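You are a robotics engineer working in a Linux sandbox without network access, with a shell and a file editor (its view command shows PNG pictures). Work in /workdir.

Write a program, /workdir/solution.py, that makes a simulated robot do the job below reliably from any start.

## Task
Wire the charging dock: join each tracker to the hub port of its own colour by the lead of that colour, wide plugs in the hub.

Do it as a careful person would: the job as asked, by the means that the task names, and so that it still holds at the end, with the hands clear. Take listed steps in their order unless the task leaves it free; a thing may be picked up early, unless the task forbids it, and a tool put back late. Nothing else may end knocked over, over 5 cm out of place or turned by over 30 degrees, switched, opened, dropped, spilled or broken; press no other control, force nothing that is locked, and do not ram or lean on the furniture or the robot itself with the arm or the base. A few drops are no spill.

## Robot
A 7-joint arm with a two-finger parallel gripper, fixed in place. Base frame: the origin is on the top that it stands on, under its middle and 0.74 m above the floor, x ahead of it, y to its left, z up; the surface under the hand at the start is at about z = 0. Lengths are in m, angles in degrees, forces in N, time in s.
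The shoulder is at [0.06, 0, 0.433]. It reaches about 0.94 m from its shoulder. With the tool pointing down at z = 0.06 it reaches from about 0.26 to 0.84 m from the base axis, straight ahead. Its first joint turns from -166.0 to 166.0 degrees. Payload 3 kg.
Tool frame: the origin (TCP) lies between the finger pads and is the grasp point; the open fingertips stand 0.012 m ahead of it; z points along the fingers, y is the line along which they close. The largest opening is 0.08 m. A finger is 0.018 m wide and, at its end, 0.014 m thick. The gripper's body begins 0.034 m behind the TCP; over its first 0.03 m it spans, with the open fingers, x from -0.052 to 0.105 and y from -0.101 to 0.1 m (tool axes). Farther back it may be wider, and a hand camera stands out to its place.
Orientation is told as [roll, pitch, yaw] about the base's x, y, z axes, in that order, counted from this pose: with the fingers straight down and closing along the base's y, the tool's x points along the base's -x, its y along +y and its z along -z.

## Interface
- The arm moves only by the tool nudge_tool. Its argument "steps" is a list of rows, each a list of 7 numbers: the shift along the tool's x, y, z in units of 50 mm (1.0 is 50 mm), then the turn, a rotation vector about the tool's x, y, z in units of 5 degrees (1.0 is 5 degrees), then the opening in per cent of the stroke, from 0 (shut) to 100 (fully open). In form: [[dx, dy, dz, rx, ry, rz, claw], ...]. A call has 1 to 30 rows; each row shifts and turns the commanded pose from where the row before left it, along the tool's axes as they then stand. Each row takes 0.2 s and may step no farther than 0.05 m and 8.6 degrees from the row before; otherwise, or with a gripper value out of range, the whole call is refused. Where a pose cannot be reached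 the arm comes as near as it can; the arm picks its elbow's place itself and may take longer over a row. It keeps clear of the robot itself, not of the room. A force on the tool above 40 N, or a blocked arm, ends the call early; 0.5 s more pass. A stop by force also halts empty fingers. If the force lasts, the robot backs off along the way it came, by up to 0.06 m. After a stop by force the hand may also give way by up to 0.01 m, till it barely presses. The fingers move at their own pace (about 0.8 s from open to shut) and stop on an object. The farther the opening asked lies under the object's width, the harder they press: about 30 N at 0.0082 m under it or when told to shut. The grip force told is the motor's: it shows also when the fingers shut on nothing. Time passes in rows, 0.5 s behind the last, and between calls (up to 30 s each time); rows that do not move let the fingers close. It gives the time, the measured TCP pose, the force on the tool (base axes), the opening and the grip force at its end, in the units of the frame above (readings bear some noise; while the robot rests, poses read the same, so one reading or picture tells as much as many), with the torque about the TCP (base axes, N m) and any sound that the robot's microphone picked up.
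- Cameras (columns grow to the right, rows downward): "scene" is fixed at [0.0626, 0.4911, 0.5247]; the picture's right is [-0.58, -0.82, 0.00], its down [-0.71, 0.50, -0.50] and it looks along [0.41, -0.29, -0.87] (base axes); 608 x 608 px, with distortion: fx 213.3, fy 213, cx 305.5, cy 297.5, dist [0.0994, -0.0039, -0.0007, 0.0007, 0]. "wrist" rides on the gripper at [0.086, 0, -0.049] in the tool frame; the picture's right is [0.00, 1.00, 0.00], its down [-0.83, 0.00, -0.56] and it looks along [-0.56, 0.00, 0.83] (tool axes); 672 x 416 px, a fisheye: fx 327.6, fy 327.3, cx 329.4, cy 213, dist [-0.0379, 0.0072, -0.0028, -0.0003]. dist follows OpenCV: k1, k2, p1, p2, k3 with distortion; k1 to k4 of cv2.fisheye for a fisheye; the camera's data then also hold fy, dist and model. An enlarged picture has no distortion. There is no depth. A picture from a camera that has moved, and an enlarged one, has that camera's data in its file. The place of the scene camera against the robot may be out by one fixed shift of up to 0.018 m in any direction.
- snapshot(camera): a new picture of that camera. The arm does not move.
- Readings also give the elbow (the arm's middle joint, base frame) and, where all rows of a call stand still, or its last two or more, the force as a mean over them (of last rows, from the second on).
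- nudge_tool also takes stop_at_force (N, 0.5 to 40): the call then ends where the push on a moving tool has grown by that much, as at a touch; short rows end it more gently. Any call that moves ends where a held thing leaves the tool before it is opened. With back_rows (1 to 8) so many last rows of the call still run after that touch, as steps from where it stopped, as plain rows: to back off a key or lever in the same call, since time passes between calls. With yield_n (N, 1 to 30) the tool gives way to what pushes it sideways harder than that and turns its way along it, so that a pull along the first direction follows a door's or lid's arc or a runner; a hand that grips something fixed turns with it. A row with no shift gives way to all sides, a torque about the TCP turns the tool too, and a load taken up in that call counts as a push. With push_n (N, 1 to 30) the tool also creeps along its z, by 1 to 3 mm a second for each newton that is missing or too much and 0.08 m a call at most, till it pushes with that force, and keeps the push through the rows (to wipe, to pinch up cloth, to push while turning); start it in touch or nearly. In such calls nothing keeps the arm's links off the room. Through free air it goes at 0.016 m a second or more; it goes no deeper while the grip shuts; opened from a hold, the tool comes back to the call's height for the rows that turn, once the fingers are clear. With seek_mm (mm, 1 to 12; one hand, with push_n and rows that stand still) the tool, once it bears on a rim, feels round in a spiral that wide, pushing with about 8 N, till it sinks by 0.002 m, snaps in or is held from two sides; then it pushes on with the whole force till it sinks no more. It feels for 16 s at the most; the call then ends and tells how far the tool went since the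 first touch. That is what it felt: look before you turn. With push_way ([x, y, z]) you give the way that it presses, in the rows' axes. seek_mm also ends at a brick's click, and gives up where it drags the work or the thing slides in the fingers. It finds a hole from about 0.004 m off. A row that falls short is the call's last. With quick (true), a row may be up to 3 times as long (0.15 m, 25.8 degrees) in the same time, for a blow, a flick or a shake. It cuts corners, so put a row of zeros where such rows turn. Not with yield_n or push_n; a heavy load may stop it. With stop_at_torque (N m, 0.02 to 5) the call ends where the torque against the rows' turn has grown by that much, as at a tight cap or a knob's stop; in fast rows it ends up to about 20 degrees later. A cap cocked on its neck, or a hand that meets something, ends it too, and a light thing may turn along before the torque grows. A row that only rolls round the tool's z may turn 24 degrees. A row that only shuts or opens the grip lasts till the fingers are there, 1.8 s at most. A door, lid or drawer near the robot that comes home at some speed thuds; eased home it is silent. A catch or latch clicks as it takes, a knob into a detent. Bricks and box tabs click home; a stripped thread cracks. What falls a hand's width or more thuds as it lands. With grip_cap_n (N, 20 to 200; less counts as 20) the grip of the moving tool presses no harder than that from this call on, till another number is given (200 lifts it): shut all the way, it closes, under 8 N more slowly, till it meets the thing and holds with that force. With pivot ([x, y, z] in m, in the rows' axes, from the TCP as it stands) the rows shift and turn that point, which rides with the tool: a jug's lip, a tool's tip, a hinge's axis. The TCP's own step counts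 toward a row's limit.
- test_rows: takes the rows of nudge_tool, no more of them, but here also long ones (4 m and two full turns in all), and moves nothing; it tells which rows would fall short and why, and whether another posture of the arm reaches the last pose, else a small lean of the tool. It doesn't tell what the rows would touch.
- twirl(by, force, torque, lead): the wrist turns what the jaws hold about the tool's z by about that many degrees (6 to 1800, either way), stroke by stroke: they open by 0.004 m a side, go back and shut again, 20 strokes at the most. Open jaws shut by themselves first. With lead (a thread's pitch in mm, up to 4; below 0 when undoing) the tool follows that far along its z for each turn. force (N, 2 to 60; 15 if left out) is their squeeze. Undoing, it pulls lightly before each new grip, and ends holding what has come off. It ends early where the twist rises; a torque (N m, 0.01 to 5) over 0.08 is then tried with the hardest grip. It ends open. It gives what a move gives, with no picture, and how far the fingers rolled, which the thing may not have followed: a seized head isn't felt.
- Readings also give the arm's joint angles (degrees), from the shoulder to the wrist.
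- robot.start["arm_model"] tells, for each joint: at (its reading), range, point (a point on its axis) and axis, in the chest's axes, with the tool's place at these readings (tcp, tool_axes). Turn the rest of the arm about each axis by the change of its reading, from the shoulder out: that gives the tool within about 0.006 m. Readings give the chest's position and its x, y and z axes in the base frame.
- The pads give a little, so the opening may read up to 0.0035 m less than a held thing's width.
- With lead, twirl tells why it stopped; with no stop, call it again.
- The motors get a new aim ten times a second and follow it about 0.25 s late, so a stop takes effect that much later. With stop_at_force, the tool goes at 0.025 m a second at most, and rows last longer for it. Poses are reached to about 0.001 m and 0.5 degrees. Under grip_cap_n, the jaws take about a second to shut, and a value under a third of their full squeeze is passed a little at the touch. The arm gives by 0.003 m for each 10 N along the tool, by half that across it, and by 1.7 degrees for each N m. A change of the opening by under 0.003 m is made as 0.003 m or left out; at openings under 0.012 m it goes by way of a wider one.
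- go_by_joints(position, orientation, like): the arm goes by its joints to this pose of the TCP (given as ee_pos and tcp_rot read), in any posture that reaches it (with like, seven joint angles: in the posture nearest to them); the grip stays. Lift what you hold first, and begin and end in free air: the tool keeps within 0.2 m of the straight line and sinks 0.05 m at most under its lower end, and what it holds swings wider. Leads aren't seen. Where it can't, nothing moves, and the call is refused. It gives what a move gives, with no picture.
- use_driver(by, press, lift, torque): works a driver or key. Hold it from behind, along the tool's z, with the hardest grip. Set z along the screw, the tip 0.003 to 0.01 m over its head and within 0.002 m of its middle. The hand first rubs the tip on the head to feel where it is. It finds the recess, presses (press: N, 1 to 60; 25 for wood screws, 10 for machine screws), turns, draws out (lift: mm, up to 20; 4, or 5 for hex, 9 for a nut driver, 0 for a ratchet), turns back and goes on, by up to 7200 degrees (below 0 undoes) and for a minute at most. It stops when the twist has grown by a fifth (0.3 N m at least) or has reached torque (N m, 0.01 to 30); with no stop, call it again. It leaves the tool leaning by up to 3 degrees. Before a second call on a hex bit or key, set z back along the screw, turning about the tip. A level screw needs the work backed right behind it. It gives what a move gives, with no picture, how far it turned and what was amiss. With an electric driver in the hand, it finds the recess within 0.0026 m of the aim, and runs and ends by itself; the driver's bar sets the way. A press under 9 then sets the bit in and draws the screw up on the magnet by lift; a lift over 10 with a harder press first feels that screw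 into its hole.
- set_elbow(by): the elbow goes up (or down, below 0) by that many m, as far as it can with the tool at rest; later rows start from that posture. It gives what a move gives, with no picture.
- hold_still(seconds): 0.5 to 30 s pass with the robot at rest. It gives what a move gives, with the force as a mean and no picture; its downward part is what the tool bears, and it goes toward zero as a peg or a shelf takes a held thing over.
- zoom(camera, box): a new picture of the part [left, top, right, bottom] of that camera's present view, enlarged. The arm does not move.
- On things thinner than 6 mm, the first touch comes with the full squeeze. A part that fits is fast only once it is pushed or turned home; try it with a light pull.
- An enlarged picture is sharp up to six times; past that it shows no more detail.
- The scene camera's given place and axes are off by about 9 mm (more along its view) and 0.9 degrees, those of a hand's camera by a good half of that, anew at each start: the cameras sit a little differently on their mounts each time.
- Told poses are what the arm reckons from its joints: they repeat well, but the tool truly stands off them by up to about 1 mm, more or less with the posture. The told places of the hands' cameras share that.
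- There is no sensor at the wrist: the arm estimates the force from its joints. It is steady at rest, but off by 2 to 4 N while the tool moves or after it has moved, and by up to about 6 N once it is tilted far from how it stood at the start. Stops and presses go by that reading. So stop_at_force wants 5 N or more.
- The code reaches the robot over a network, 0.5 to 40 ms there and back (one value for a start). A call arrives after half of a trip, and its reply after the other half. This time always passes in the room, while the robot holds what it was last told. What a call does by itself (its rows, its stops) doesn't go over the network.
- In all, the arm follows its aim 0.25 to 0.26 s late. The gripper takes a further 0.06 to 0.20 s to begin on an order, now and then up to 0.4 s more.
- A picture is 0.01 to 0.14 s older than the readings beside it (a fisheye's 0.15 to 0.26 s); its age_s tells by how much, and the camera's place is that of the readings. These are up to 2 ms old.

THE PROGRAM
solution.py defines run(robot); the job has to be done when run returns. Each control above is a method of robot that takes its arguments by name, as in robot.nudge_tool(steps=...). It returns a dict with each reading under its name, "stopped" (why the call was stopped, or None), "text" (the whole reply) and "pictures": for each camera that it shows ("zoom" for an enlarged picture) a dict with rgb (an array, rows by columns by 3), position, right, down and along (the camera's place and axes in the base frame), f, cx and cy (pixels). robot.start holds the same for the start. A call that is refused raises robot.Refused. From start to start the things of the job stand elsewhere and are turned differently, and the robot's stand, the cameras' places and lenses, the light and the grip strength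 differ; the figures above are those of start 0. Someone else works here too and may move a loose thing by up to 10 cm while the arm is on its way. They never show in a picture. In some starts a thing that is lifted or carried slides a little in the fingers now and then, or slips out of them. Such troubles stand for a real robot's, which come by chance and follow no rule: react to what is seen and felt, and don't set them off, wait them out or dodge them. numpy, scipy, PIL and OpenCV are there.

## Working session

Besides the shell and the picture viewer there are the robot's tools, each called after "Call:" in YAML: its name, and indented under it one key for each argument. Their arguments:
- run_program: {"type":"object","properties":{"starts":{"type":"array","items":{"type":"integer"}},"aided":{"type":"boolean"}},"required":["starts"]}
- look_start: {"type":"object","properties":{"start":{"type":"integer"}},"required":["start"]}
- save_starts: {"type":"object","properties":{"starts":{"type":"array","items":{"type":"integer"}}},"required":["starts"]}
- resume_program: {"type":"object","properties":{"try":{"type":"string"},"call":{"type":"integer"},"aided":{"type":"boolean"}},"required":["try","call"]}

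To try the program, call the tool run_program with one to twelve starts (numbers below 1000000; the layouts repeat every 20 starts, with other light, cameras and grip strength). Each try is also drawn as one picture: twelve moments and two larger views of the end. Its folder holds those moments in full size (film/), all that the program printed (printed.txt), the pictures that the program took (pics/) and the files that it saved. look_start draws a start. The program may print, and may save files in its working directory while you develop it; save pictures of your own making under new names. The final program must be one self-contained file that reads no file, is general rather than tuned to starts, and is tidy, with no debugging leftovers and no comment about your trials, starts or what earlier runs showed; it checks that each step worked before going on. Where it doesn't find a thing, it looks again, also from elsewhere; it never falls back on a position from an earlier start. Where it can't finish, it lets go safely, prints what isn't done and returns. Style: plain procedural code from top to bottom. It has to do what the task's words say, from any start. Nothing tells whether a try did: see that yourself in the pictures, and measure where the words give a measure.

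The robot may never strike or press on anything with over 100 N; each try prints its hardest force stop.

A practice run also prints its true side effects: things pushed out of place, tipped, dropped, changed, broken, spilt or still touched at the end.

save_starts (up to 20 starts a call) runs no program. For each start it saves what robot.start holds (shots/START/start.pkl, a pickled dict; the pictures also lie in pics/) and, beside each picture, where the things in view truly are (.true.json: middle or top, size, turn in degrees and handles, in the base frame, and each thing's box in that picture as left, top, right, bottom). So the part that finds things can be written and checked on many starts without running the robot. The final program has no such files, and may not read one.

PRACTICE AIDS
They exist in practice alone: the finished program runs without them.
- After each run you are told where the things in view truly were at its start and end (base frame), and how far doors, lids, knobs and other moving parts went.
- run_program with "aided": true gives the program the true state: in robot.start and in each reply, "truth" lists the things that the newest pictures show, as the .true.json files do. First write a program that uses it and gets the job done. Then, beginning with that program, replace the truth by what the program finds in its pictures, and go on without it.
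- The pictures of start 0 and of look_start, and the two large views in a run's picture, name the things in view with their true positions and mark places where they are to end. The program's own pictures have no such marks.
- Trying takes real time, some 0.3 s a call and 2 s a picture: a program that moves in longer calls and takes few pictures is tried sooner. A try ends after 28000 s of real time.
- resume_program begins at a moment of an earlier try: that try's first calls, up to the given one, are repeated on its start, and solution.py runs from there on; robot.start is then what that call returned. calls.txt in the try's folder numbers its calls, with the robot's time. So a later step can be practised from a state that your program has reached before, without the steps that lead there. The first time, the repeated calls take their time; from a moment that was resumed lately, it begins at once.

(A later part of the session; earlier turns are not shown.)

```bash
cd /workdir && cat src/d_qheld.py src/e_bench.py
```

```text
# ---------------------------------------------------------------- seeing the plug in the hand

def hull_marks(corners, radius):
    """Marks along the edges of a convex body that is rounded off by radius.

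    A row holds the mark's place, the normals of the two faces that meet there, the edge's direction, and the radius."""
    hull, marks = ConvexHull(corners), []
    for face, corner in itertools.product(range(len(hull.simplices)), range(3)):
        other = hull.neighbors[face, corner]
        normals = hull.equations[[face, other], :3]
        a, b = corners[np.delete(hull.simplices[face], corner)]
        count = round(np.linalg.norm(b - a) / 0.0022) * (other > face and normals[0] @ normals[1] < 0.999)
        marks += [np.r_[a + (b - a) * (index + 0.5) / count, normals.ravel(), unit(b - a), radius] for index in range(count)]
    return marks


@functools.lru_cache(maxsize=None)
def plug_marks(kind):
    """The marks on a plug's body and on its metal tip, without those that the tip hides."""
    sides, front, radius = np.array([-0.5, 0.5]), 0.0134, 0.0014
    (width, thickness), (tip_width, tip_thickness) = BODY[kind], METAL[kind]
    body = box_corners((SHOULDER + radius, front - radius), sides * (width - 2 * radius), sides * (thickness - 2 * radius))
    metal = np.vstack([box_corners((front, TIP[kind] - 0.0022), sides * tip_width, sides * tip_thickness),
                       box_corners((TIP[kind],), sides * (tip_width - tip_thickness / 4), sides * tip_thickness / 2)])
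    shown = [mark for mark in hull_marks(body, radius) if mark[0] < front - 1.1 * radius or abs(mark[1]) > tip_width / 2]
    return np.array(shown + hull_marks(metal, 0))


def sharp_edges(view):
    """For each of some directions, a picture that is near 1 on sharp edges that run that way. Soft shadows don't count.

    Gives the view at half its size, and the stack of pictures with the edges spread more and less widely."""
    image = cv2.resize(np.sqrt(view["rgb"].astype(np.float32) + 20), None, fx=0.5, fy=0.5, interpolation=cv2.INTER_AREA)
    y, x = np.mgrid[-12:13, -12:13]
    layers = []
    for angle in np.arange(EDGE_DIRECTIONS) * np.pi / EDGE_DIRECTIONS:
        along, across = x * np.cos(angle) + y * np.sin(angle), y * np.cos(angle) - x * np.sin(angle)
        step, beside = across * np.exp(-(along / 6) ** 2 - (across / 1.4) ** 2), np.exp(-(along / 2) ** 2 - (np.abs(across) - 3.5) ** 2)
        edge = np.linalg.norm(cv2.filter2D(image, -1, 2 * step / np.abs(step).sum()), axis=-1)
        edge = np.maximum(edge - 1.3 * cv2.filter2D(edge, -1, beside / beside.sum()), 0)
        layers.append(edge / (edge + 0.15))
    stack = np.vstack(layers)
    spread = [cv2.GaussianBlur(cv2.dilate(stack, cv2.getStructuringElement(cv2.MORPH_ELLIPSE, (2 * size + 1,) * 2)), (0, 0), 0.7 * size)
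              for size in (4, 2, 1)]
    return dict(view, focal=view["focal"] / 2, cx=view["cx"] / 2 - 0.25, cy=view["cy"] / 2 - 0.25), spread + [stack]


def held_scores(view, stack, marks, poses):
    """How well the outline of a plug at each pose lies on the edges of the picture, up to 1."""
    frames = plug_frames(poses)
    eyes = np.einsum("nij,nj->ni", frames, view["centre"] - poses[:, :3])
    places, left, right, directions, radii = np.split(marks, (3, 6, 9, 12), 1)
    facing_left, facing_right = (eyes @ normals.T - (places * normals).sum(1) for normals in (left, right))
    pose, mark = np.nonzero(facing_left * facing_right < 0)
    outward = unit(np.abs(facing_right[pose, mark, None]) * left[mark] + np.abs(facing_left[pose, mark, None]) * right[mark])
    dashes = np.stack([places[mark] + radii[mark] * outward + end * directions[mark] for end in (-0.001, 0.001)], 1)
    pixels = project(view, dashes @ frames[pose] + poses[pose, None, :3])
    dx, dy = (pixels[:, 1] - pixels[:, 0]).T
    layer, size = np.round(np.arctan2(dy, dx) * EDGE_DIRECTIONS / np.pi) % EDGE_DIRECTIONS, stack.shape[1]
    found = sample(stack, np.clip(pixels.mean(1), 0, size - 1) + np.outer(layer, (0, size)))
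    return np.bincount(pose, np.hypot(dx, dy) * found, len(poses)) / (np.bincount(pose, np.hypot(dx, dy), len(poses)) + 60)


def fit_held(view, stacks, kind, expected, play, count):
    """The best pose of a held plug, refined from that many unlike guesses: (score, pose). The rows of play are its likely errors."""
    marks = plug_marks(kind)

    def ranked(stage, guesses):
        return guesses[np.argsort(0.002 * (guesses ** 2).sum(1) - held_scores(view, stacks[stage], marks, expected + guesses @ play))]

    firsts = []
    for guess in ranked(0, 1.3 * np.random.default_rng(0).normal(size=(1500 * count, len(play))))[:200]:
        if all(np.linalg.norm(guess - other) > 1.2 for other in firsts):
            firsts.append(guess)
    ends = [narrow_down(ranked, first, 0.1 * np.eye(len(play)), np.repeat(range(len(stacks)), 3), 30 * len(play)) for first in firsts[:count]]
    pose = expected + ranked(-1, np.array(ends))[0] @ play
    return float(held_scores(view, stacks[-1], marks, pose[None])[0]), pose


# ---------------------------------------------------------------- keeping track of the bench

def missing(bench, colour):
    return [kind for kind in TIP if (colour, kind) not in bench["seated"]]


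def seats(bench, colour):
    return [bench["ports"][colour, kind] for kind in TIP if (colour, kind) in bench["seated"]]


def port_of(plug):
    return plug["colour"], plug["kind"]


def mate_of(port):
    return port[0], "wide" if port[1] == "narrow" else "narrow"


def lost_ports(bench):
    return [port for port in bench["ports"] if port not in bench["seated"] and port not in map(port_of, bench["plugs"])]


@functools.lru_cache(maxsize=None)
def map_points():
    columns, rows = np.meshgrid(np.arange(MAP_SHAPE[1]), np.arange(MAP_SHAPE[0]))
    return np.stack([MAP_CORNER[0] + columns * MAP_CELL, MAP_CORNER[1] + rows * MAP_CELL, 0 * rows + 0.003], -1)


def plainly_seen(view, evidence, point, margin):
    """Whether a place on the bench lies in the picture with that much room round it, and not behind the hand."""
    pixels = project(view, point + margin * box_corners((-1, 1), (0, 1), (0,)))
    ahead = project(view, point + margin * WAY)
    return in_picture(view, np.vstack([pixels, ahead])).all() and sample(evidence["clear"], pixels).min() > 0.5


def update_plugs(bench, view, evidence, colour):
    """Merge what a picture shows of a colour's loose plugs with what was known of them."""
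    kinds = missing(bench, colour)
    fresh = [plug for plug in find_plugs(view, evidence, colour, seats(bench, colour))
             if plainly_seen(view, evidence, plug["pose"][:3], 0.012) and abs(plug["pose"][0]) < 0.40 and plug["pose"][1] < 0.29]
    older = [plug for plug in bench["plugs"] if plug["colour"] == colour and not plainly_seen(view, evidence, plug["pose"][:3], 0.02)]
    for plug in older:
        plug["score"] = min(plug["score"], 0.7)
    kept = []
    for plug in sorted(fresh + older, key=lambda p: -p["score"]):
        if len(kept) < len(kinds) and all(np.linalg.norm(plug["pose"][:2] - other["pose"][:2]) > 0.011 for other in kept):
            kept.append(plug)
    kept.sort(key=lambda p: -p["wideness"])
    if len(kept) == 1 and kept[0]["wideness"] < 0:
        kinds = kinds[-1:]
    for plug, kind in zip(kept, kinds):
        plug["kind"] = kind
    bench["plugs"] = [plug for plug in bench["plugs"] if plug["colour"] != colour] + kept


def look_down(arm, bench, x, y, height, size):
    """Take a picture from straight above a place and enter the leads and plugs in it: (view, evidence)."""
    camera_to(arm, np.array([x, y, height]), WAY, np.clip(np.degrees(np.arctan2(y + 0.01, height)), 22, 32))
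    view = look(arm, size, (330, 170))
    evidence = bench_evidence(view)
    pixels = project(view, map_points())
    seen = in_picture(view, pixels) & (sample(evidence["clear"], pixels) > 0.9)
    for colour in COLOURS:
        bench["map"][colour][seen] = sample(evidence["cords"][colour], pixels[seen]) > 0.55
        if missing(bench, colour):
            update_plugs(bench, view, evidence, colour)
    return view, evidence


def along_the_dock(arm, bench, count):
    """Places spread along the row of ports, the nearer end first."""
    places = np.linspace(min(bench["ports"].values()) + 0.03, max(bench["ports"].values()), count)
    return places if arm["pos"][0] < places.mean() else places[::-1]


def survey(arm, bench, closely=False):
    """Look over the whole bench in front of the dock."""
    bench["plugs"] = []
    if not closely:
        for x in along_the_dock(arm, bench, 3):
            look_down(arm, bench, x, 0.14, 0.27, 330)
    else:
        for y in (0.06, 0.17):
            for x in along_the_dock(arm, bench, 4):
                look_down(arm, bench, 1.15 * x, y, 0.21, 320)
    print("survey", [(p["colour"][0] + p["kind"][0], round(p["score"], 2), *(p["pose"][:2] * 1000).round().astype(int).tolist(), round((np.degrees(p["pose"][3]) + 270) % 360 - 180)) for p in bench["plugs"]])  #dbg


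def inspect(arm, bench, plug):
    """Look at a plug from right above: (plug, view, evidence), or None where it isn't there any more, and then it is forgotten."""
    for _ in range(3):
        place = plug["pose"][:3]
        x, y, _ = place - 0.025 * heading(plug["pose"][3])
        view, evidence = look_down(arm, bench, x, np.clip(y, 0.075, 0.19), 0.21, 330)
        near = [other for other in bench["plugs"]
                if other["colour"] == plug["colour"] and plainly_seen(view, evidence, other["pose"][:3], 0.012)
                and (other["kind"] == plug["kind"] or np.linalg.norm(other["pose"][:3] - place) < 0.025)]
        if not near:
            bench["plugs"] = [other for other in bench["plugs"] if other is not plug]
            return None
        plug = min(near, key=lambda other: np.linalg.norm(other["pose"][:3] - place) + 0.03 * (other["kind"] != plug["kind"]))
        if np.linalg.norm(plug["pose"][:3] - place) < 0.025:
            break
    return plug, view, evidence


def guess_plug(arm, bench, port):
    """Follow the cord of a plug that doesn't show from its other end, and take the plug to lie where the cord is lost to view.

    Gives (plug, view, evidence), or None where the other end isn't known either."""
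    ends = [plug["pose"] for plug in bench["plugs"] if port_of(plug) == mate_of(port)]
    if mate_of(port) in bench["seated"]:
        ends = [home_pose(bench, mate_of(port))]
    if not ends:
        return None
    end = ends[0]
    middle = np.mean(np.r_[map_points()[bench["map"][port[0]] > 0, 0], end[0]])
    x, y, _ = (np.clip(middle, end[0] - 0.1, end[0] + 0.1), 0.12, 0) + 0.025 * heading(2.0 * bench["tries"][port])
    view, evidence = look_down(arm, bench, x, y, 0.27, 400)
    places, directions, _ = follow_cord(view, evidence, port[0], end, lying, CORD_LENGTH, gap=0.15)
    pose = np.r_[places[-1, :2] - COLLAR_END * heading(directions[-1])[:2], LYING_Z, directions[-1]]
    return {"colour": port[0], "kind": port[1], "pose": pose, "score": 0.0, "on edge": False, "wideness": 0.0,
            "hidden cord": min(CORD_LENGTH - CORD_STEP * len(places), 0.08)}, view, evidence


def home_pose(bench, port):
    return np.array([bench["ports"][port], SEATED_Y, PORT_Z, WAY_YAW])


def judge_seat(view, evidence, bench, port):
    """Enter whether a picture from above shows this plug in its port, and whether it stands proud or askew. Gives its pose.

    The more often it was pressed again, the more of that is put down to the picture and to the pull of its cord."""
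    home, fits = home_pose(bench, port), []
    for turn in (0, -0.2, 0.2):
        score, pose = fit_plug(view, evidence[port[0]], plug_outline(*BODY[port[1]]), home + (-SEATED_Y * turn, 0, 0, turn),
                               (0.0007, 0.003, 0.04))
        fits.append((score - abs(turn) / 2, pose))
    score, pose = max(fits, key=lambda fit: fit[0])
    askew = pose[3] - WAY_YAW
    print("seat", *port, round(score, 2), ((pose - home) * 1000).round(1))  #dbg
    bench["seated"].discard(port)
    bench["proud"].discard(port)
    if score > 0.45 and abs(pose[0] + pose[1] * askew - home[0]) < 0.003 and pose[1] < TIP[port[1]] + 0.001:
        bench["seated"].add(port)
        bench["plugs"] = [plug for plug in bench["plugs"] if port_of(plug) != port]
        pressed = bench["reseated"][port]
        if pose[1] > min(bench["limits"][port], SEATED_Y + 0.0012 + 0.0009 * pressed) or abs(askew) > 0.12 + 0.06 * pressed:
            bench["proud"].add(port)
    return pose


def look_at_seat(arm, bench, port):
    return judge_seat(*look_down(arm, bench, bench["ports"][port], 0.06, 0.21, 380), bench, port)


def confirm_seat(arm, bench, port):
    """Look at a plug that was just pushed, and note how far out it may show from now on. It isn't home before it has snapped."""
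    bench["seated"].add(port)
    if arm["snapped"]:
        bench["limits"][port] = SEATED_Y + 0.003
    pose = look_at_seat(arm, bench, port)
    if port not in bench["proud"]:
        bench["limits"][port] = np.clip(pose[1], SEATED_Y - 0.0008, SEATED_Y + 0.0005) + 0.0025


def check_seats(arm, bench):
    """Look at every plug that should be seated, and once more from right above at those that don't seem to be."""
    ports, places = sorted(bench["seated"]), along_the_dock(arm, bench, 3)
    for x in places:
        near = [port for port in ports if places[np.abs(places - bench["ports"][port]).argmin()] == x]
        if near:
            view, evidence = look_down(arm, bench, x, 0.035, 0.22, 380)
            for port in near:
                judge_seat(view, evidence, bench, port)
    for port in ports:
        if port not in bench["seated"] - bench["proud"]:
            look_at_seat(arm, bench, port)
    arm["popped"] = False


# ---------------------------------------------------------------- choosing the next plug

def covering(bench, colour, place):
    """How much the lead of that colour, once plugged in, would be in the way of taking a plug at this place."""
    a, b = bench["ports"][colour, "wide"], bench["ports"][colour, "narrow"]
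    share = np.linspace(0, 1, 60)
    bow = np.c_[a + (b - a) * np.interp(share, (0, 0.14, 0.4, 0.6, 0.86, 1), (0, 0.02, 0.35, 0.65, 0.98, 1)),
                np.interp(share, (0, 0.4, 0.5, 0.6, 1), (0, 0.14, 0.155, 0.14, 0))]
    x, y = place[:2]
    beneath = np.exp(-(min(abs(x - a), abs(x - b)) / 0.035) ** 2) * np.interp(y, (0.05, 0.09), (1.5, 0))
    return np.exp(-(np.linalg.norm(bow - (x, y), axis=1).min() / 0.02) ** 2) + beneath


def in_bight(bench, colour, place):
    """Whether a place lies between the two strands of a lead whose ends are both loose."""
    corners = [(plug["pose"][:3] - back * heading(plug["pose"][3]))[:2]
               for plug in bench["plugs"] if plug["colour"] == colour for back in (0, CORD_LENGTH / 2)]
    return len(corners) == 4 and cv2.pointPolygonTest(cv2.convexHull(np.float32(corners)), tuple(map(float, place[:2])), False) > 0


def overlap(bench, plug, colour):
    """1 where the lead of that colour lies over this plug's cord close behind it, -1 where it passes beneath, else 0.

    The upper cord shows in a gap of the lower one."""
    middle = (plug["pose"][:2] - 0.04 * heading(plug["pose"][3])[:2] - MAP_CORNER) / MAP_CELL
    own, other = (cv2.getRectSubPix(bench["map"][name], (141, 141), middle.round().tolist()) for name in (plug["colour"], colour))
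    own_gaps, other_gaps = (cv2.morphologyEx(part, cv2.MORPH_BLACKHAT, cv2.getStructuringElement(cv2.MORPH_ELLIPSE, (25, 25)))
                            for part in (own, other))
    cells = (other * own_gaps - own * other_gaps)[25:-25, 25:-25].sum()
    return np.sign(cells) * (abs(cells) > 5)


def first_end_price(bench, plug):
    """The trouble of beginning a lead with this plug: its mate should not come to lie under the port, nor far across it.

    A narrow mate near the dock is easily rolled onto its edge by a cord that is led across it."""
    price = 3 * (plug["on edge"] and bench["tries"][port_of(plug)] > 0)
    for mate in bench["plugs"]:
        if port_of(mate) == mate_of(port_of(plug)):
            port, side = bench["ports"][port_of(plug)], np.sign(mate["pose"][0] - plug["pose"][0])
            gap, span = side * (mate["pose"][0] - port), side * (bench["ports"][port_of(mate)] - port)
            price += 2 * np.exp(-(gap / 0.045) ** 2) + (gap < 0) * (1.5 * (span > 0) - 6 * gap) + np.interp(gap, (-0.16, -0.11), (5, 0))
            price += (mate["kind"] == "narrow" and gap < -0.03) * np.interp(mate["pose"][1], (0.08, 0.12), (3, 0))
    near = np.linalg.norm(map_points()[::2, ::2] - plug["pose"][:3], axis=-1) < 0.018
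    return price + sum(layer[::2, ::2][near].sum() for name, layer in bench["map"].items() if name != plug["colour"]) / 40


def held_back(bench, plug):
    """Whether a narrow plug waits for its wide mate, which is under way. Were it plugged in first, their cord would keep its twist."""
    mate = mate_of(port_of(plug))
    return plug["kind"] == "narrow" and mate not in bench["seated"] and 0 < bench["tries"][mate] < bench["patience"][mate]


def next_plug(bench):
    """Lead by lead from the hub outward, since finished leads crowd the bench before the hub.

    A plug that was just moved comes first. One that gives trouble waits, and so does a lead that another one lies on."""
    left = [plug for plug in bench["plugs"] if bench["tries"][port_of(plug)] < MOST_TRIES and not held_back(bench, plug)]
    pinned = {lower for upper, lower in bench["overlaps"] if not seats(bench, upper)}

    def rank(plug):
        colour, tries = plug["colour"], bench["tries"][port_of(plug)]
        return (port_of(plug) != bench["moved"], tries // 5 + (tries > 0 and plug["score"] < 0.5),
                -len(seats(bench, colour)), colour in pinned, abs(bench["middles"][colour]), first_end_price(bench, plug))

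    return min(left, key=rank, default=None)


def in_the_way(bench, plug):
    """A plug to lay aside before this one is plugged in: one that its lead would snare, or one that lies under its port."""
    colour, port = plug["colour"], bench["ports"][port_of(plug)]
    others = [other for other in bench["plugs"] if bench["tries"][port_of(other)] < 2]
    snared = [other for other in others
              if other["colour"] != colour and in_bight(bench, colour, other["pose"]) and overlap(bench, other, colour) < 0]
    beneath = [other for other in others if port_of(other) != port_of(plug) and abs(other["pose"][0] - port) < 0.042
               and other["pose"][1] < (0.085 if other["colour"] == colour else 0.05 * ("wide" in (plug["kind"], other["kind"])))]
    return next(iter(snared + beneath), None)
```

```bash
cd /workdir && cat src/f_grip.py
```

```text
# ---------------------------------------------------------------- choosing a grip

def hand_points(tip, axes, opening):
    """With the fingertips' middle at tip: the lowest corners of the hand, its camera and its fingers, with a little to spare."""
    body = [(x * side, y, z) for x, z in ((0.007, -0.033), (0.021, -0.033), (0.0255, -0.047), (0.03, -0.06))
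            for side in (-1, 1) for y in np.linspace(-0.104, 0.104, 27)]
    camera = [(x, y, z) for x, z in ((0.07, -0.056), (0.099, -0.038), (0.108, -0.055)) for y in (-0.024, 0, 0.024)]
    fingers = [(x, side * (opening / 2 + y), z) for x in (-0.01, 0, 0.01) for side in (-1, 1)
               for y, z in ((0, FINGERTIP), (0.007, FINGERTIP), (0.0155, FINGERTIP), (0.021, -0.012))]
    return np.array(body + camera + fingers) @ axes.T + tcp_of(tip, axes)


def hand_clear(arm, bench, tip, axes, opening):
    """Whether the fingertips can come straight down to this place past the dock, the seated plugs and the robot's plate."""
    points = hand_points(tip, axes, opening)
    x, y, z = points.T
    hit = (np.abs(x) < 0.305) & (((y < 0.001) & (z < HUB_TOP + 0.001)) | ((y < 0.007) & (z < 0.008)))
    for port in bench["seated"]:
        half = np.where(y < SEATED_Y - SHOULDER, BODY[port[1]][0] / 2, 0.004)
        hit |= (np.abs(x - bench["ports"][port]) < half + 0.0005) & (y < 0.038) & (z < PORT_Z + 0.006)
    return not (hit | (points @ arm["frame"].T + arm["origin"] < PLATE_CORNER).all(1)).any()


def beyond_the_dock(tip, axes):
    """How far the hand reaches out low past the ends of the dock, where other things stand."""
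    x, _, z = hand_points(tip, axes, 0.02).T
    return max(0.0, np.abs(x[z < 0.12]).max(initial=0) - 0.38)


def has_room(arm, bench, tip, axes, opening):
    return hand_clear(arm, bench, tip, axes, opening) and not beyond_the_dock(tip, axes)


def clutter_round(view, evidence, bench, plug, far_end, cord):
    """What lies and hangs round a plug and its cord: places on the bench with their weights, and places in the air.

    Far_end holds the places of its own lead's other end, where that is plugged in."""
    colour, frame = plug["colour"], plug_frames(plug["pose"])
    places = np.stack(np.meshgrid(plug["pose"][0] + np.arange(-80, 81) * 0.002, np.arange(135) * 0.002), -1)
    half = BODY[plug["kind"]][0] / 2 + 0.002
    weights, in_air = np.zeros(places.shape[:2]), np.zeros(places.shape[:2], bool)
    for name in COLOURS:
        layer = cord_layer(view, evidence, name, cord if name == colour else ())
        if name in (colour, "white"):
            hide(view, layer, box_corners((SHOULDER - 0.002 if name == colour else 0.011, 0.025), (-half, half), (-0.004, 0.004)) @ frame + plug["pose"][:3])
        if name == colour:
            hide(view, layer, box_corners((-0.026, SHOULDER), (-0.0055, 0.0055), (-0.002, 0.002)) @ frame + plug["pose"][:3])
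        low, high = (in_picture(view, pixels) & (sample(layer, pixels) > 0.55) for pixels in (project(view, level(places)) for level in (lying, hanging)))
        tied = len(seats(bench, name))
        if tied:
            in_air |= high & (places[..., 1] < 0.11)
            low &= (places[..., 1] > 0.075) | (tied == 1 and name != colour)
        weights = np.maximum(weights, low * (TIED if tied else LOOSE))
    for other in bench["plugs"]:
        if port_of(other) != port_of(plug):
            along, across = np.moveaxis((places - other["pose"][:2]) @ plug_frames(other["pose"])[:2, :2].T, -1, 0)
            weights[(np.abs(along - 0.003) < 0.019) & (np.abs(across) < BODY[other["kind"]][0] / 2)] = THICK
    known = [np.c_[np.full(40, bench["ports"][port]), np.linspace(0.005, 0.05, 40)] for port in bench["seated"]]
    return places[weights > 0], weights[weights > 0], np.vstack([places[in_air]] + known + 4 * [far_end[:, :2]])


def grip_options(plug, cord, directions, seen):
    """Ways to take a plug: by its body or collar for the port, or anywhere on it or its cord to move it on the bench.

    With a run-in the fingers land that much nearer the tip and sweep back, pushing leads off the plug, which may slide along.
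    A plug that stands on its edge is taken for the port by rolling it flat to one side."""
    middle, yaw = plug["pose"][:3], plug["pose"][3]
    width = BODY["on edge" if plug["on edge"] else plug["kind"]][0]
    holds = [("body", min(toe, 0.005 if run_in else 1) - 0.009 * np.cos(np.radians(tilt)), tilt, turn, run_in, price)
             for tilt, toe, price in ((14, 0.008, 0), (7, 0.008, 0.1), (14, 0.003, 0.3), (25, 0.009, 0.05), (35, 0.009, 0.3))
             for turn in range(-30, 31, 10) for run_in in (0, 0.014, 0.024, 0.034)]
    holds += [("collar", COLLAR_HOLD - abs(turn) / 8000, 7, turn, run_in, 0.5 + abs(turn) / 40)
              for turn in (-8, 0, 8) for run_in in (-0.002, 0.012, 0.024, 0.036, 0.048)]
    if plug["on edge"]:
        holds = []
    holds += [("any", place, tilt, turn + reverse, 0, 3 + reverse / 180 + abs(place) * 15 + tilt / 100)
              for place in (-0.024, -0.012, 0, 0.01, 0.02) for tilt in (7, 30) for turn in range(-45, 46, 15) for reverse in (0, 180)]
    options = []
    for hold, place, tilt, turn, run_in, price in holds if plug["score"] else ():
        askew = np.radians(abs((turn + 90) % 180 - 90))
        foremost = place + run_in + 0.009 + width / 2 * np.sin(askew)
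        opening = (width if foremost > SHOULDER - 0.002 else 0.006) / np.cos(askew) + 0.022 * np.tan(askew) + 0.0065
        options.append({"hold": hold, "place": place, "tilt": tilt, "yaw": yaw + np.radians(turn), "opening": opening,
                        "tip": middle + heading(yaw) * place, "run-in": heading(yaw) * run_in, "cord": 0.0,
                        "price": price + 4 * askew ** 2 + (0.2 + 8 * run_in if run_in > 0 else 0)})
    for index, tilt, turn in itertools.product(range(4, len(cord) - 2), (7, 20), (0, -0.4, 0.4)):
        if seen[index - 1:index + 2].all() and cord[index][1] < 0.232:
            used, facing = index * CORD_STEP + plug.get("hidden cord", 0), directions[index] + np.pi + turn
            options.append({"hold": "cord", "tilt": tilt, "yaw": facing + np.pi * (used > STIFF_CORD and np.sin(facing) > 0),
                            "opening": 0.0125 + 0.015 * abs(turn), "tip": cord[index], "run-in": np.zeros(3), "cord": used,
                            "stretch": cord[index - 2:index + 3], "price": 3.3 + 0.06 * index + abs(turn) + tilt / 100})
    for side, (tilt, place) in itertools.product((-1, 1), ((2, -0.001), (9, 0), (16, 0.001))) if plug["on edge"] else ():
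        gap, aside = BODY[plug["kind"]][0] + 0.0015, side * np.cross(UP, heading(yaw))
        options.append({"hold": "rolling", "place": place, "tilt": tilt, "roll": 16 * side, "yaw": yaw, "opening": gap,
                        "tip": middle + place * heading(yaw) - (gap / 2 + 0.001) * aside, "run-in": np.zeros(3), "cord": 0.0,
                        "draw": 1.1 * gap * aside, "price": 0.4 + tilt / 20})
    return options


def finger_zones(places, grips, margin):
    """For each grip and place, where the fingers land: whether it is between them, under one, or swept by the run-in."""
    yaws, openings = (np.array([[grip[key]] for grip in grips]) for key in ("yaw", "opening"))
    tips, run_ins = (np.array([grip[key] for grip in grips]) for key in ("tip", "run-in"))
    dx, dy = np.moveaxis(places - (tips + run_ins)[:, None, :2], -1, 0)
    ahead = dx * np.cos(yaws) + dy * np.sin(yaws)
    out = np.abs(dy * np.cos(yaws) - dx * np.sin(yaws)) - openings / 2
    level_with = (ahead > -0.012) & (ahead < 0.009 + margin)
    swept = (out < 0.0155) & (ahead <= -0.012) & (ahead > -0.012 - np.linalg.norm(run_ins, axis=1, keepdims=True))
    return level_with & (out < margin), level_with & (out >= margin) & (out < 0.0155), swept


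def by_price(grips, low, weights, in_air):
    """The grips in the order of their price, to which is added what their fingers would catch, tread on or sweep."""
    between, under, swept = finger_zones(low, grips, 0.001)
    prices = (between + under * np.where(weights == THICK, 1, 0.06 / weights) + 0.05 * swept) @ weights
    between, under, swept = finger_zones(in_air, grips, 0.003)
    prices += TIED * between.sum(1) + (under + swept / 3) @ np.interp(in_air[:, 1], (0.07, 0.11), (0.18, 0.06))
    return sorted((dict(grip, price=grip["price"] + price) for grip, price in zip(grips, prices)), key=lambda grip: grip["price"])


def carry_axes(grip):
    """The tool's axes with the held plug level and pointing into the ports. The pads set a body square, but not a collar."""
    return tool_axes(WAY, grip["tilt"], grip["roll"] if grip["hold"] == "collar" else 0)


def seated_tip(bench, plug, grip):
    """Where the fingertips are with the plug home in its port."""
    return np.array([bench["ports"][port_of(plug)], SEATED_Y - grip["place"], PORT_Z - plug["pose"][2] + grip["tip"][2]])


def fitted_in(arm, bench, plug, option):
    """The option as a grip, with the least roll that lifts the hand's near end over the dock. None where there is no room."""
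    if option["hold"] == "rolling":
        grip = dict(option, axes=tool_axes(heading(option["yaw"]), option["tilt"], option["roll"]))
        room = all(has_room(arm, bench, tip, grip["axes"], grip["opening"]) and tip[1] < 0.225
                   for tip in (grip["tip"], grip["tip"] + grip["draw"]))
        seat = seated_tip(bench, plug, dict(grip, tip=plug["pose"][:3]))
        return grip if room and hand_clear(arm, bench, seat, carry_axes(grip), BODY[plug["kind"]][0]) else None
    side = -np.sign(np.cos(option["yaw"]))
    thin = option["hold"] in ("cord", "collar") or option["opening"] < 0.014 or option["place"] < SHOULDER
    for roll in (0, 3) if thin else (0, 4, 8, 11):
        height = 0.009 * np.sin(np.radians(option["tilt"])) + (option["opening"] / 2 + 0.014) * np.sin(np.radians(roll))
        if roll and height > (0.003 if thin else 0.0075):
            break
        grip = dict(option, tip=above(option["tip"], height), roll=side * roll,
                    axes=tool_axes(heading(option["yaw"]), option["tilt"], side * roll))
        if all(hand_clear(arm, bench, grip["tip"] + share * grip["run-in"], grip["axes"], grip["opening"]) for share in (0, 1)):
            beyond = max(beyond_the_dock(grip["tip"] + share * grip["run-in"], grip["axes"]) for share in (0, 1))
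            grip["price"] += 0.03 * roll + 100 * beyond + 60 * max(grip["tip"][1] - 0.235, 0)
            if grip["hold"] in ("any", "cord"):
                return grip
            held = BODY[plug["kind"]][0] if grip["hold"] == "body" else 0.005
            seat = seated_tip(bench, plug, grip)
            grip["price"] += 0.3 * (not hand_clear(arm, bench, seat, tool_axes(WAY, grip["tilt"] - 5), held))
            return grip if hand_clear(arm, bench, seat, carry_axes(grip), held) else None
    return None


def slack(bench, colour, place, used):
    """How much cord is to spare between a seated plug of that colour, if any, and a place that much cord from the other plug."""
    return min((CORD_LENGTH - 0.07 - used - np.hypot(place[0] - x, place[1] - 0.067) for x in seats(bench, colour)), default=1.0)


def crowding(bench, colour, places):
    """How much the other leads and plugs would be in the way of a plug of that colour at each of these places."""
    crowd = cv2.blur(np.max([layer * (0.4 if name == colour else 1) for name, layer in bench["map"].items()], 0), (46, 56))
    others = [name for name in COLOURS if name != colour]
    strung = [name for name in others if len(seats(bench, name)) == 2 or name in (bench["waiting"] or ())]
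    return [30 * sample(crowd, (np.array([[x, y + 0.005]]) - MAP_CORNER) / MAP_CELL)[0]
            + sum(covering(bench, name, (x, y)) for name in strung) + sum(4 * in_bight(bench, name, (x, y)) for name in others)
            + sum(3 * np.exp(-(np.linalg.norm(other["pose"][:2] - (x, y)) / 0.035) ** 2) for other in bench["plugs"])
            for x, y in places]


def drags(bench, plug, grip):
    """Shifts of a gripped cord that drag its plug over the bench, first those that leave it clearest of the other leads."""
    middle, start = lying(plug["pose"][:3]), lying(grip["tip"])
    shifts = [length * spin(turn * UP) @ unit(start - middle) for length in (0.03, 0.05, 0.07) for turn in np.arange(-3, 4) * 0.4]
    ends = [start + shift for shift in shifts if 0.05 < (start + shift)[1] < 0.235]
    places = [(end - np.linalg.norm(start - middle) * unit(end - middle))[:2] for end in ends]
    return [ends[index] - start for index in np.argsort(crowding(bench, plug["colour"], places))]


def haul(bench, plug, grip):
    """The shifts of a gripped cord that lift its plug back over the bench's edge and lay it down, as a short drag would slide back."""
    x = np.clip((seats(bench, plug["colour"]) + [grip["tip"][0]])[0], -0.2, 0.2)
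    places = (above(grip["tip"], 0.04), (x, 0.14, 0.17), (x - 0.12 * np.sign(x), 0.14, 0.03))
    return [place - grip["tip"] for place in places]


def way_out(arm, bench, plug, grip, clutter):
    """The shifts that draw a gripped plug out from under the dock's face and whatever lies or hangs over it ahead of the fingers.

    The fingers rise before the long part, so as to pass over the cords behind them."""
    middle, way = plug["pose"][:3], heading(plug["pose"][3])
    if grip["cord"] > STIFF_CORD and middle[1] > BENCH_EDGE:
        return haul(bench, plug, grip)
    along, across = ((clutter - middle[:2]) @ plug_frames(plug["pose"])[:2, :2].T).T
    over = along[(np.abs(across) < 0.011) & (along > (grip["tip"] - middle) @ way) & (along < 0.025)]
    under = max(0.005 - middle[1] - TIP[plug["kind"]] * way[1], 0.0)
    first = [0.001 * UP - under * WAY] if under else []
    if grip["hold"] == "cord":
        lift, back = (0.02 if grip["cord"] > STIFF_CORD else 0.04) * UP, 0.06 * unit(lying(grip["tip"]) - middle)
    elif len(over) > 2:
        lift, back = 0.012 * UP - under * WAY, -way * min(0.03 - over.min(), 0.06)
    else:
        return first
    least = min(slack(bench, plug["colour"], grip["tip"], grip["cord"]), 0)
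    for shift in drags(bench, plug, grip) if grip["cord"] > STIFF_CORD else (back, 0.7 * back - 0.015 * WAY, 0.5 * back, -0.025 * WAY):
        if slack(bench, plug["colour"], grip["tip"] + shift, grip["cord"]) > least \
                and all(has_room(arm, bench, grip["tip"] + lift + share * shift, grip["axes"], 0.016) for share in (0.5, 1)):
            return first + [lift, lift + shift]
    return first


def follow_arch(arm, bench, plug, grip, view):
    """A cord may arch over other leads. A second picture, from aside, tells how high it passes, and the grip is moved there."""
    aside = unit(np.cross(UP, grip["stretch"][-1] - grip["stretch"][0]))
    x, y, _ = grip["tip"] + 0.045 * aside * np.sign((grip["tip"] - view["centre"]) @ aside)
    other, evidence = look_down(arm, bench, x, np.clip(y, 0.06, 0.19), 0.21, 330)
    soft = cv2.GaussianBlur(evidence["cords"][plug["colour"]], (0, 0), 0.0008 * other["focal"] / other["centre"][2])
    stretches = np.array([on_level(view, project(view, grip["stretch"]), z) for z in np.arange(0.002, 0.05, 0.002)])
    scores = sample(soft, project(other, stretches)).mean(1)
    best = np.argmax(scores - 4 * stretches[:, 0, 2])
    print("arch", round(scores[best], 2), ((stretches[best, 2] - grip["tip"]) * 1000).round())  #dbg
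    if scores[best] > 0.4:
        grip["tip"] = above(stretches[best, 2], max(grip["tip"][2], stretches[best, 2, 2] - 0.011))


def likeness(grip, old):
    """What it adds to the price of a grip that the old one did no good."""
    if grip["hold"] != old["hold"]:
        return 0
    telling = "roll" if grip["hold"] == "rolling" else "tilt"
    return 1 + (grip[telling] == old[telling])


def plan_grip(arm, bench, plug, view, evidence):
    """The cheapest grip that the hand has room for and the arm can reach. Holds that missed cost more, and chance brings in others."""
    port, far_end = port_of(plug), np.zeros((0, 3))
    if mate_of(port) in bench["seated"]:
        places, _, seen = follow_cord(view, evidence, plug["colour"], home_pose(bench, mate_of(port)), hanging, 0.09)
        far_end = places[seen]
    cord = follow_cord(view, evidence, plug["colour"], plug["pose"], lying, 0.17, far_end)
    low, weights, in_air = clutter_round(view, evidence, bench, plug, far_end, cord[0])
    yaw = plug["pose"][3]  #dbg
    grips = [grip for grip in (fitted_in(arm, bench, plug, option) for option in grip_options(plug, *cord)) if grip]
    for grip, chance in zip(grips, np.random.default_rng(bench["tries"][port]).random(len(grips))):
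        grip["price"] += 0.3 * max(bench["tries"][port] - 2, 0) * chance
        grip["price"] += sum(likeness(grip, old) for old in bench["missed"][port] if old)
    refused = []
    for grip in by_price(grips, low, weights, in_air) if grips else ():
        if grip["price"] > 12 + bench["tries"][port] or any(angle_between(grip["axes"], axes) < 4 for axes in refused):
            continue
        pos = tcp_of(grip["tip"], grip["axes"])
        poses = [(above(pos), grip["axes"]), (pos, grip["axes"]), (above(pos), grip["axes"])]
        if grip["hold"] not in ("any", "cord"):
            home = tcp_of(seated_tip(bench, plug, grip), carry_axes(grip))
            poses += [(above(home - 0.04 * WAY), carry_axes(grip)), (home, carry_axes(grip))]
        if in_reach(arm, *poses):
            grip["way out"] = way_out(arm, bench, plug, grip, np.vstack([low, in_air]))
            print("grip", grip["hold"], "at %d tilt %d turn %d roll %d open %d" % (-grip["cord"] * 1000 or grip["place"] * 1000, grip["tilt"], (np.degrees(grip["yaw"] - yaw) + 180) % 360 - 180, grip["roll"], grip["opening"] * 1000), "run-in %d" % (grip["run-in"] @ heading(yaw) * 1000), "out", (grip["way out"][-1][:2] * 1000).round() if grip["way out"] else "[0. 0.]", "price %.2f" % grip["price"], "refused", len(refused))  #dbg
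            return grip
        refused.append(grip["axes"])
    return None
```

```bash
cd /workdir && sed -n 1,260p src/g_run.py
```

```text
# ---------------------------------------------------------------- handling plugs

def lift_off(arm, place):
    """Lift the open fingers from a place, first backing off by their lean. Past the ports they open wide, so that nothing stays hooked."""
    out = place + 0.014 * (UP - max(arm["aim_axes"][:, 2] @ WAY, 0) * WAY)
    fly(arm, leg(place), leg(out, step=0.007), leg(above(out, max(out[2], 0.065)), step=0.025),
        leg(above(out), opening=max(arm["opening"], 0.026), step=0.013))


def let_go(arm, least=0.012):
    """Open just enough, draw back from the plug's shoulder, and lift the fingers."""
    move(arm, leg(opening=max(arm["width"] + 0.004, least)))
    lift_off(arm, arm["aim"] - 0.002 * unit(arm["aim_axes"][:, 0] * (1, 1, 0)))


def come_down(arm, tip, axes, opening=None):
    """Lower the fingertips to a place, feeling the way over the last part. Gives the height by which they fell short."""
    place = tcp_of(tip, axes)
    hover = above(place, CARRY_Z if beyond_the_dock(tip, axes) else max(0.057, place[2] + 0.025))
    if not fly(arm, *rise(arm), leg(above(place), axes, opening, step=0.035), leg(hover, step=0.02)):
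        return np.inf
    move(arm, leg(place, step=0.005), stop_at_force=7)
    miss = arm["pos"] - place
    return miss[2] if np.linalg.norm(miss[:2]) < 0.003 else np.inf


def holds_as_meant(arm, bench, plug, hold):
    """Whether the fingers' width is that of the part that they were to close on, with nothing caught beside it."""
    widths = [BODY[kind][0] for kind in missing(bench, plug["colour"])]
    spans = {"body": [(width - 0.0018, width + 0.0004) for width in widths], "collar": [(0.0035, 0.0062)],
             "any": [(0.0004, width + 0.0004) for width in widths], "cord": [(0.0004, 0.003)]}
    return any(least < arm["width"] < most for least, most in spans.get(hold, ()))


def roll_flat(arm, grip):
    """Roll a plug off its edge and into the gap between the fingers, where its cord can't twist it back.

    The higher finger's edge stands on the plug and draws it aside and down, till the lower finger is on the bench.
    The hand then eases off, so that the fingers don't shut under load. False where they didn't get down beside the plug."""
    level, heel = tool_axes(heading(grip["yaw"]), grip["tilt"]), 0.009 * np.sin(np.radians(grip["tilt"]))
    top = arm["aim"] + FINGERTIP * arm["aim_axes"][:, 2] - 0.002 * UP
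    low = above(top + grip["draw"], heel + (grip["opening"] / 2 + FINGER_THICKNESS) * np.sin(np.radians(abs(grip["roll"]))) - 0.0023)
    move(arm, *[leg(tcp_of(tip, grip["axes"]), grip["axes"], step=0.002) for tip in (top, top + grip["draw"] / 2, low)],
         leg(tcp_of(above(low, heel - 0.0008), level), level, rows=4), stop_at_force=22)
    move(arm, leg(arm["pos"], arm["axes"]))
    return (arm["pos"] + FINGERTIP * arm["axes"][:, 2])[2] < heel + 0.006


def pat_flat(arm):
    """Press the plug between the open fingers onto the bench.

    A bend in its cord may hold it up askew, so that it jams in a grip, or with its collar above the pads."""
    low = arm["aim"]
    move(arm, leg(low + 0.035 * UP, step=0.009), leg(opening=0.001))
    move(arm, leg(low + 0.003 * UP, step=0.003), stop_at_force=14)
    print("pat", round((arm["pos"] - low)[2] * 1000, 1))  #dbg


def catch_higher(arm, grip):
    """A bend in its cord may hold a plug's collar up above the pads. Close higher up, and bear it down till the plug lies flat."""
    low = arm["aim"]
    move(arm, leg(opening=grip["opening"]), leg(low + 0.014 * UP, step=0.007), leg(), leg(opening=0))
    print("higher", arm["width"])  #dbg
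    move(arm, leg(low, step=0.003), stop_at_force=10)


def take(arm, bench, plug, grip):
    """Close the fingers on a plug and draw it clear. False, with the hand up again, where they hold nothing or too much.

    Fingers that failed go back to where they landed before they rise, since a cord that they drew taut would cling to them."""
    left = come_down(arm, grip["tip"] + grip["run-in"], grip["axes"], grip["opening"])
    landing, sweeps = arm["aim"], np.linalg.norm(grip["run-in"]) > 0.005
    if grip["hold"] == "rolling":
        landed = left < 0.016 and roll_flat(arm, grip)
    else:
        landed = left < (0.002 if sweeps else 0.0045) * (1 if bench["tries"][port_of(plug)] < 4 else 3)
    if landed:
        if grip["run-in"].any():
            move(arm, leg(tcp_of(grip["tip"], grip["axes"]) + UP * max(left, 0), grip["axes"], step=0.005), stop_at_force=10)
        move(arm, leg(opening=0))
        on_the_bench = plug["pose"][2] < 2 * LYING_Z
        if grip["hold"] == "collar" and arm["width"] < 0.0004 and on_the_bench:
            catch_higher(arm, grip)
        grip["tip"] = arm["pos"] + FINGERTIP * arm["axes"][:, 2]
        if grip["hold"] in ("body", "any") and abs(arm["width"] - 0.0084) < 0.0006:
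            plug["on edge"], grip["hold"] = True, "any"
            bench["on edge"].add(port_of(plug))
        if grip["hold"] == "rolling" and holds_as_meant(arm, bench, plug, "body"):
            grip["hold"] = "body"
        if holds_as_meant(arm, bench, plug, grip["hold"]):
            if move(arm, *[leg(arm["aim"] + shift, step=0.005) for shift in grip["way out"]], stop_at_force=10):
                return True
        print("take failed", round(left * 1000, 1), arm["width"])  #dbg
        jammed = grip["hold"] == "body" and 0 < arm["width"] - BODY[plug["kind"]][0] < 0.004
        reared = grip["hold"] == "collar" and arm["width"] < 0.0035 and on_the_bench
        move(arm, leg(opening=max(grip["opening"], arm["width"] + 0.004)))
        if jammed or reared:
            pat_flat(arm)
        elif "draw" not in grip:
            move(arm, leg(above(landing, arm["aim"][2]), step=0.008))
    else: print("take failed", round(left * 1000, 1))  #dbg
    lift_off(arm, arm["aim"])
    return False


def free_spots(arm, bench, plug, grip):
    """Poses (x, y, yaw) for laying a plug down, the best first: clear of other leads, and where its own cord lets it lie.

    The plug stays on its side of its mate, as each crossing of the two twists the cord. Places where it lay to no avail cost more."""
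    colour, side = plug["colour"], bench["curl"] * (1 if plug["kind"] == "wide" else -1)
    ends = seats(bench, colour) + [other["pose"][0] for other in bench["plugs"] if other["colour"] == colour]
    end = ends[0] if ends else plug["pose"][0] - 0.06 * side
    if side * (plug["pose"][0] - end) < -0.03:
        side = -side
    if bench["waiting"] == mate_of(port_of(plug)):
        end = bench["ports"][bench["waiting"]]
    used = max(grip["cord"], 0.03)
    tries, laid = bench["tries"][port_of(plug)], bench["laid"][port_of(plug)]
    chance = np.random.default_rng(tries)
    places = [(x, y) for x in np.arange(-0.26, 0.255, 0.015) for y in (0.06, 0.08, 0.10, 0.12, 0.145, 0.17) if -0.13 < side * (x - end) < 0.22]
    spots = []
    for (x, y), price in zip(places, crowding(bench, colour, places)):
        gap = side * (x - end)
        price += 0.6 * (tries > 1) * chance.random() + 6 * np.linalg.norm(plug["pose"][:2] - (x, y)) + 3 * abs(x - bench["ports"][port_of(plug)]) \
            + 3 * np.exp(-(gap / 0.04) ** 2) + np.interp(gap, (-0.13, 0.05), (5, 0))
        price += sum(1.5 * np.exp(-(np.linalg.norm(place - (x, y)) / 0.035) ** 2) + 0.4 * (y < 0.11) for place in laid)
        if y < 0.1 and (plug["on edge"] or bench["waiting"] and abs(x) < 3 * HUB_PITCH):
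            price += 3
        splay = np.arctan2(x - end - 0.06 * side, 0.13)
        for turn in np.arange(-3, 4) * 0.3:
            behind = np.array([x, y, 0]) + (COLLAR_END - used) * heading(WAY_YAW + turn)
            spare = slack(bench, colour, behind, used)
            bend = np.arccos(heading(WAY_YAW + turn) @ unit(behind - (end, 0.067, 0)))
            strain = 25 * max(0.08 - spare + 0.03 * (bend - np.sin(bend)), 0)
            if behind[1] < 0.24 and spare > 0:
                spots.append((price + abs(turn - splay) + 0.5 * abs(turn) + strain, x, y, WAY_YAW + turn))
    return [spot[1:] for spot in sorted(spots)]


def lay_off(arm, bench, plug, opening):
    """Let go of a plug that was moved on the bench, and enter it as the one to go on with."""
    let_go(arm, opening)
    bench["plugs"].append(plug)
    bench["moved"] = port_of(plug)


def put_down(arm, bench, plug, grip):
    """Lay the held plug on a free part of the bench. One that dangles by its cord is turned only once it is there."""
    height = max(grip["tip"][2] - plug["pose"][2] + LYING_Z, 0)
    askew = plug["pose"][3] - grip["yaw"]
    if grip["hold"] == "cord":
        reach = spin(-grip["yaw"] * UP) @ (plug["pose"][:3] - grip["tip"])
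    else:
        askew = np.pi * round(askew / np.pi)
        reach = -grip["place"] * heading(askew)
    tip, axes = above(arm["aim"] + FINGERTIP * arm["aim_axes"][:, 2], height), arm["aim_axes"]
    refused = set()
    for x, y, yaw in free_spots(arm, bench, plug, grip):
        to = above(np.array([x, y, 0]) - spin((yaw - askew) * UP) @ reach, height)
        to_axes = tool_axes(heading(yaw - askew), grip["tilt"], grip["roll"] * (grip["hold"] != "body"))
        if yaw in refused or not has_room(arm, bench, to, to_axes, 0.022):
            continue
        if in_reach(arm, (above(arm["aim"]), arm["aim_axes"]), (above(to), to_axes), (tcp_of(to, to_axes), to_axes)):
            plug = dict(plug, pose=np.array([x, y, LYING_Z, yaw]))
            tip, axes = to, to_axes
            break
        refused.add(yaw)
    print("put down", (plug["pose"][:2] * 1000).round(), round((np.degrees(plug["pose"][3]) + 270) % 360 - 180))  #dbg
    if grip["hold"] == "cord":
        fly(arm, *rise(arm), leg(above(tip), step=0.02))
    come_down(arm, tip, axes)
    bench["laid"][port_of(plug)].append(plug["pose"][:2])
    lay_off(arm, bench, plug, 0.012 if grip["hold"] == "cord" else 0.022)


def carry(arm, bench, to, axes):
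    """Lift the held plug and bring the hand to a pose. Past seated leads it goes nose first, so that they slide off its cord."""
    start = above(arm["aim"])
    slanted = spin(UP * np.sign(to[0] - start[0])) @ axes
    by_way_of = [(start + 0.25 * (to - start), slanted), (to, slanted)]
    if len(bench["seated"]) < 2 or abs(to[0] - start[0]) < 0.08 \
            or not in_reach(arm, (start, arm["aim_axes"]), *by_way_of, (to, axes)):
        by_way_of = []
    return fly(arm, leg(start, step=0.02), *[leg(*pose, step=0.03) for pose in by_way_of], leg(to, axes, step=0.03), leg())


def see_in_hand(arm, bench, plug, expected, doubted):
    """The kind and pose of the held plug, which should be near the expected pose. None where no picture shows it.

    It is taken to have kept its height and pitch, unless that is doubted or the picture plainly tells otherwise.
    The pads set a body square, but a collar lets the plug swing and roll."""
    view, stacks = sharp_edges(look(arm, 200, (330, 278)))
    by_collar = arm["width"] < 0.009
    play = np.diag([0.001, 0.002, 0.004, 0.05, 0.15, 0.4] if by_collar else [0.001, 0.004, 0.0025, 0.03, 0.1, 0.001])
    play[3, 0], play[4, 2] = -COLLAR_HOLD * by_collar * play[3, 3], -COLLAR_HOLD * by_collar * play[4, 4]
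    fits = []
    for kind in missing(bench, plug["colour"]):
        if by_collar or abs(arm["width"] - BODY[kind][0]) < 0.002:
            score, level = fit_held(view, stacks, kind, expected, play[[0, 1, 3, 5]] * [[1], [1.5], [1], [0.3]], 3)
            free_score, free = fit_held(view, stacks, kind, expected, play, 8)
            print("in hand", kind, round(score, 2), ((level - expected) * 1000).round(1), round(free_score, 2), ((free - expected) * 1000).round(1))  #dbg
            tips_apart = abs(free[2] - level[2] + (free[4] - level[4]) * TIP[kind])
            plainly = 0 if doubted else 0.04 if by_collar else min(0.04 + 20 * tips_apart, 0.13)
            fits.append((max(score, free_score), kind, free if free_score > score + plainly else level))
    score, kind, pose = max(fits, key=lambda fit: fit[0], default=(0, None, None))
    return (kind, pose) if score > 0.42 and abs(pose[4]) < 0.5 else None


def line_up(arm, bench, port, pose):
    """With the held plug home in the port: the tool's place and axes, and the plug's pose. None where the hand has no room.

    The plug is set square and its nose a little high, as it dips under the push, or as nearly so as there is room for."""
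    pitches, rolls = (0.04, 0, *np.clip(pose[4], (-0.05, -0.1), (0.07, 0.1))), (0, *np.clip(pose[5], (-0.1, -0.2), (0.1, 0.2)))
    for pitch, roll in sorted(itertools.product(pitches, rolls), key=lambda lean: 2 * abs(lean[0] - 0.04) + abs(lean[1])):
        seated = np.r_[home_pose(bench, port) - (0, 0, pitch * SEATED_Y, 0), pitch, roll]
        turn = plug_frames(seated).T @ plug_frames(pose)
        home, axes = seated[:3] - turn @ (pose[:3] - arm["pos"]), turn @ arm["axes"]
        if abs(axes[2, 1]) < 0.35 and hand_clear(arm, bench, home + FINGERTIP * axes[:, 2], axes, arm["width"]):
            return home, axes, seated
    return None


def collar_grip(arm, bench, pose):
    """The grip on the collar of a plug that sits in its port at this pose, with the fingers as upright as there is room for."""
    way = heading(pose[3])
    tip = pose[:3] + COLLAR_HOLD * way - 0.008 * UP
    tilt = next((tilt for tilt in (5, 11, 17) if hand_clear(arm, bench, tip + 0.008 * WAY, tool_axes(WAY, tilt - 3), 0.005)), 23)
    return {"hold": "collar", "place": COLLAR_HOLD, "tilt": tilt, "roll": 0, "yaw": pose[3], "axes": tool_axes(way, tilt),
            "opening": 0.015, "tip": tip, "run-in": -0.002 * way, "cord": 0.0, "way out": []}


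def press(arm, travel=0.017):
    """Press the held plug into its port, hard, and ease off again.

    The hand is led a little down and nose up, against the way in which the arm gives."""
    onward = leg(arm["aim"] + travel * (WAY - 0.12 * UP), spin(3 * travel * NOSE_UP) @ arm["aim_axes"], step=0.003)
    still_pushing = move(arm, onward, stop_at_force=34)
    print("press", arm["snapped"], still_pushing, arm["width"], arm["reply"]["force"])  #dbg
    if still_pushing:
        move(arm, leg(arm["pos"], arm["axes"]))


def push_home(arm, bench, plug, hold, home, unsure):
    """From just before the port, press the plug in; home is where the TCP would then be. Where it doesn't snap, press on its shoulder.

    Where its line is unsure it feels for the port first. One that doesn't sink then may yet sit in a stiff port's mouth.
    Tells whether the plug went in."""
    farthest, axes = TIP[plug["kind"]] - SEATED_Y - 0.002, arm["aim_axes"]
    arm["snapped"] = False
    if unsure:
        move(arm, leg(rows=3), push_n=25, seek_mm=3.5, push_way=(axes.T @ WAY).tolist())
        arm["aim"], arm["aim_axes"] = arm["pos"], arm["axes"]
        short = arm["pos"][1] - home[1]
        print("seek", "snap" * arm["snapped"], round(short * 1000, 1), arm["reply"].get("the tool went since the first touch"))  #dbg
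        astray = abs(arm["pos"][0] - home[0]) > 0.0045 or not holds_as_meant(arm, bench, plug, hold)
        if short < -0.005 or astray and not arm["snapped"]:
            return False
        if arm["snapped"]:
```

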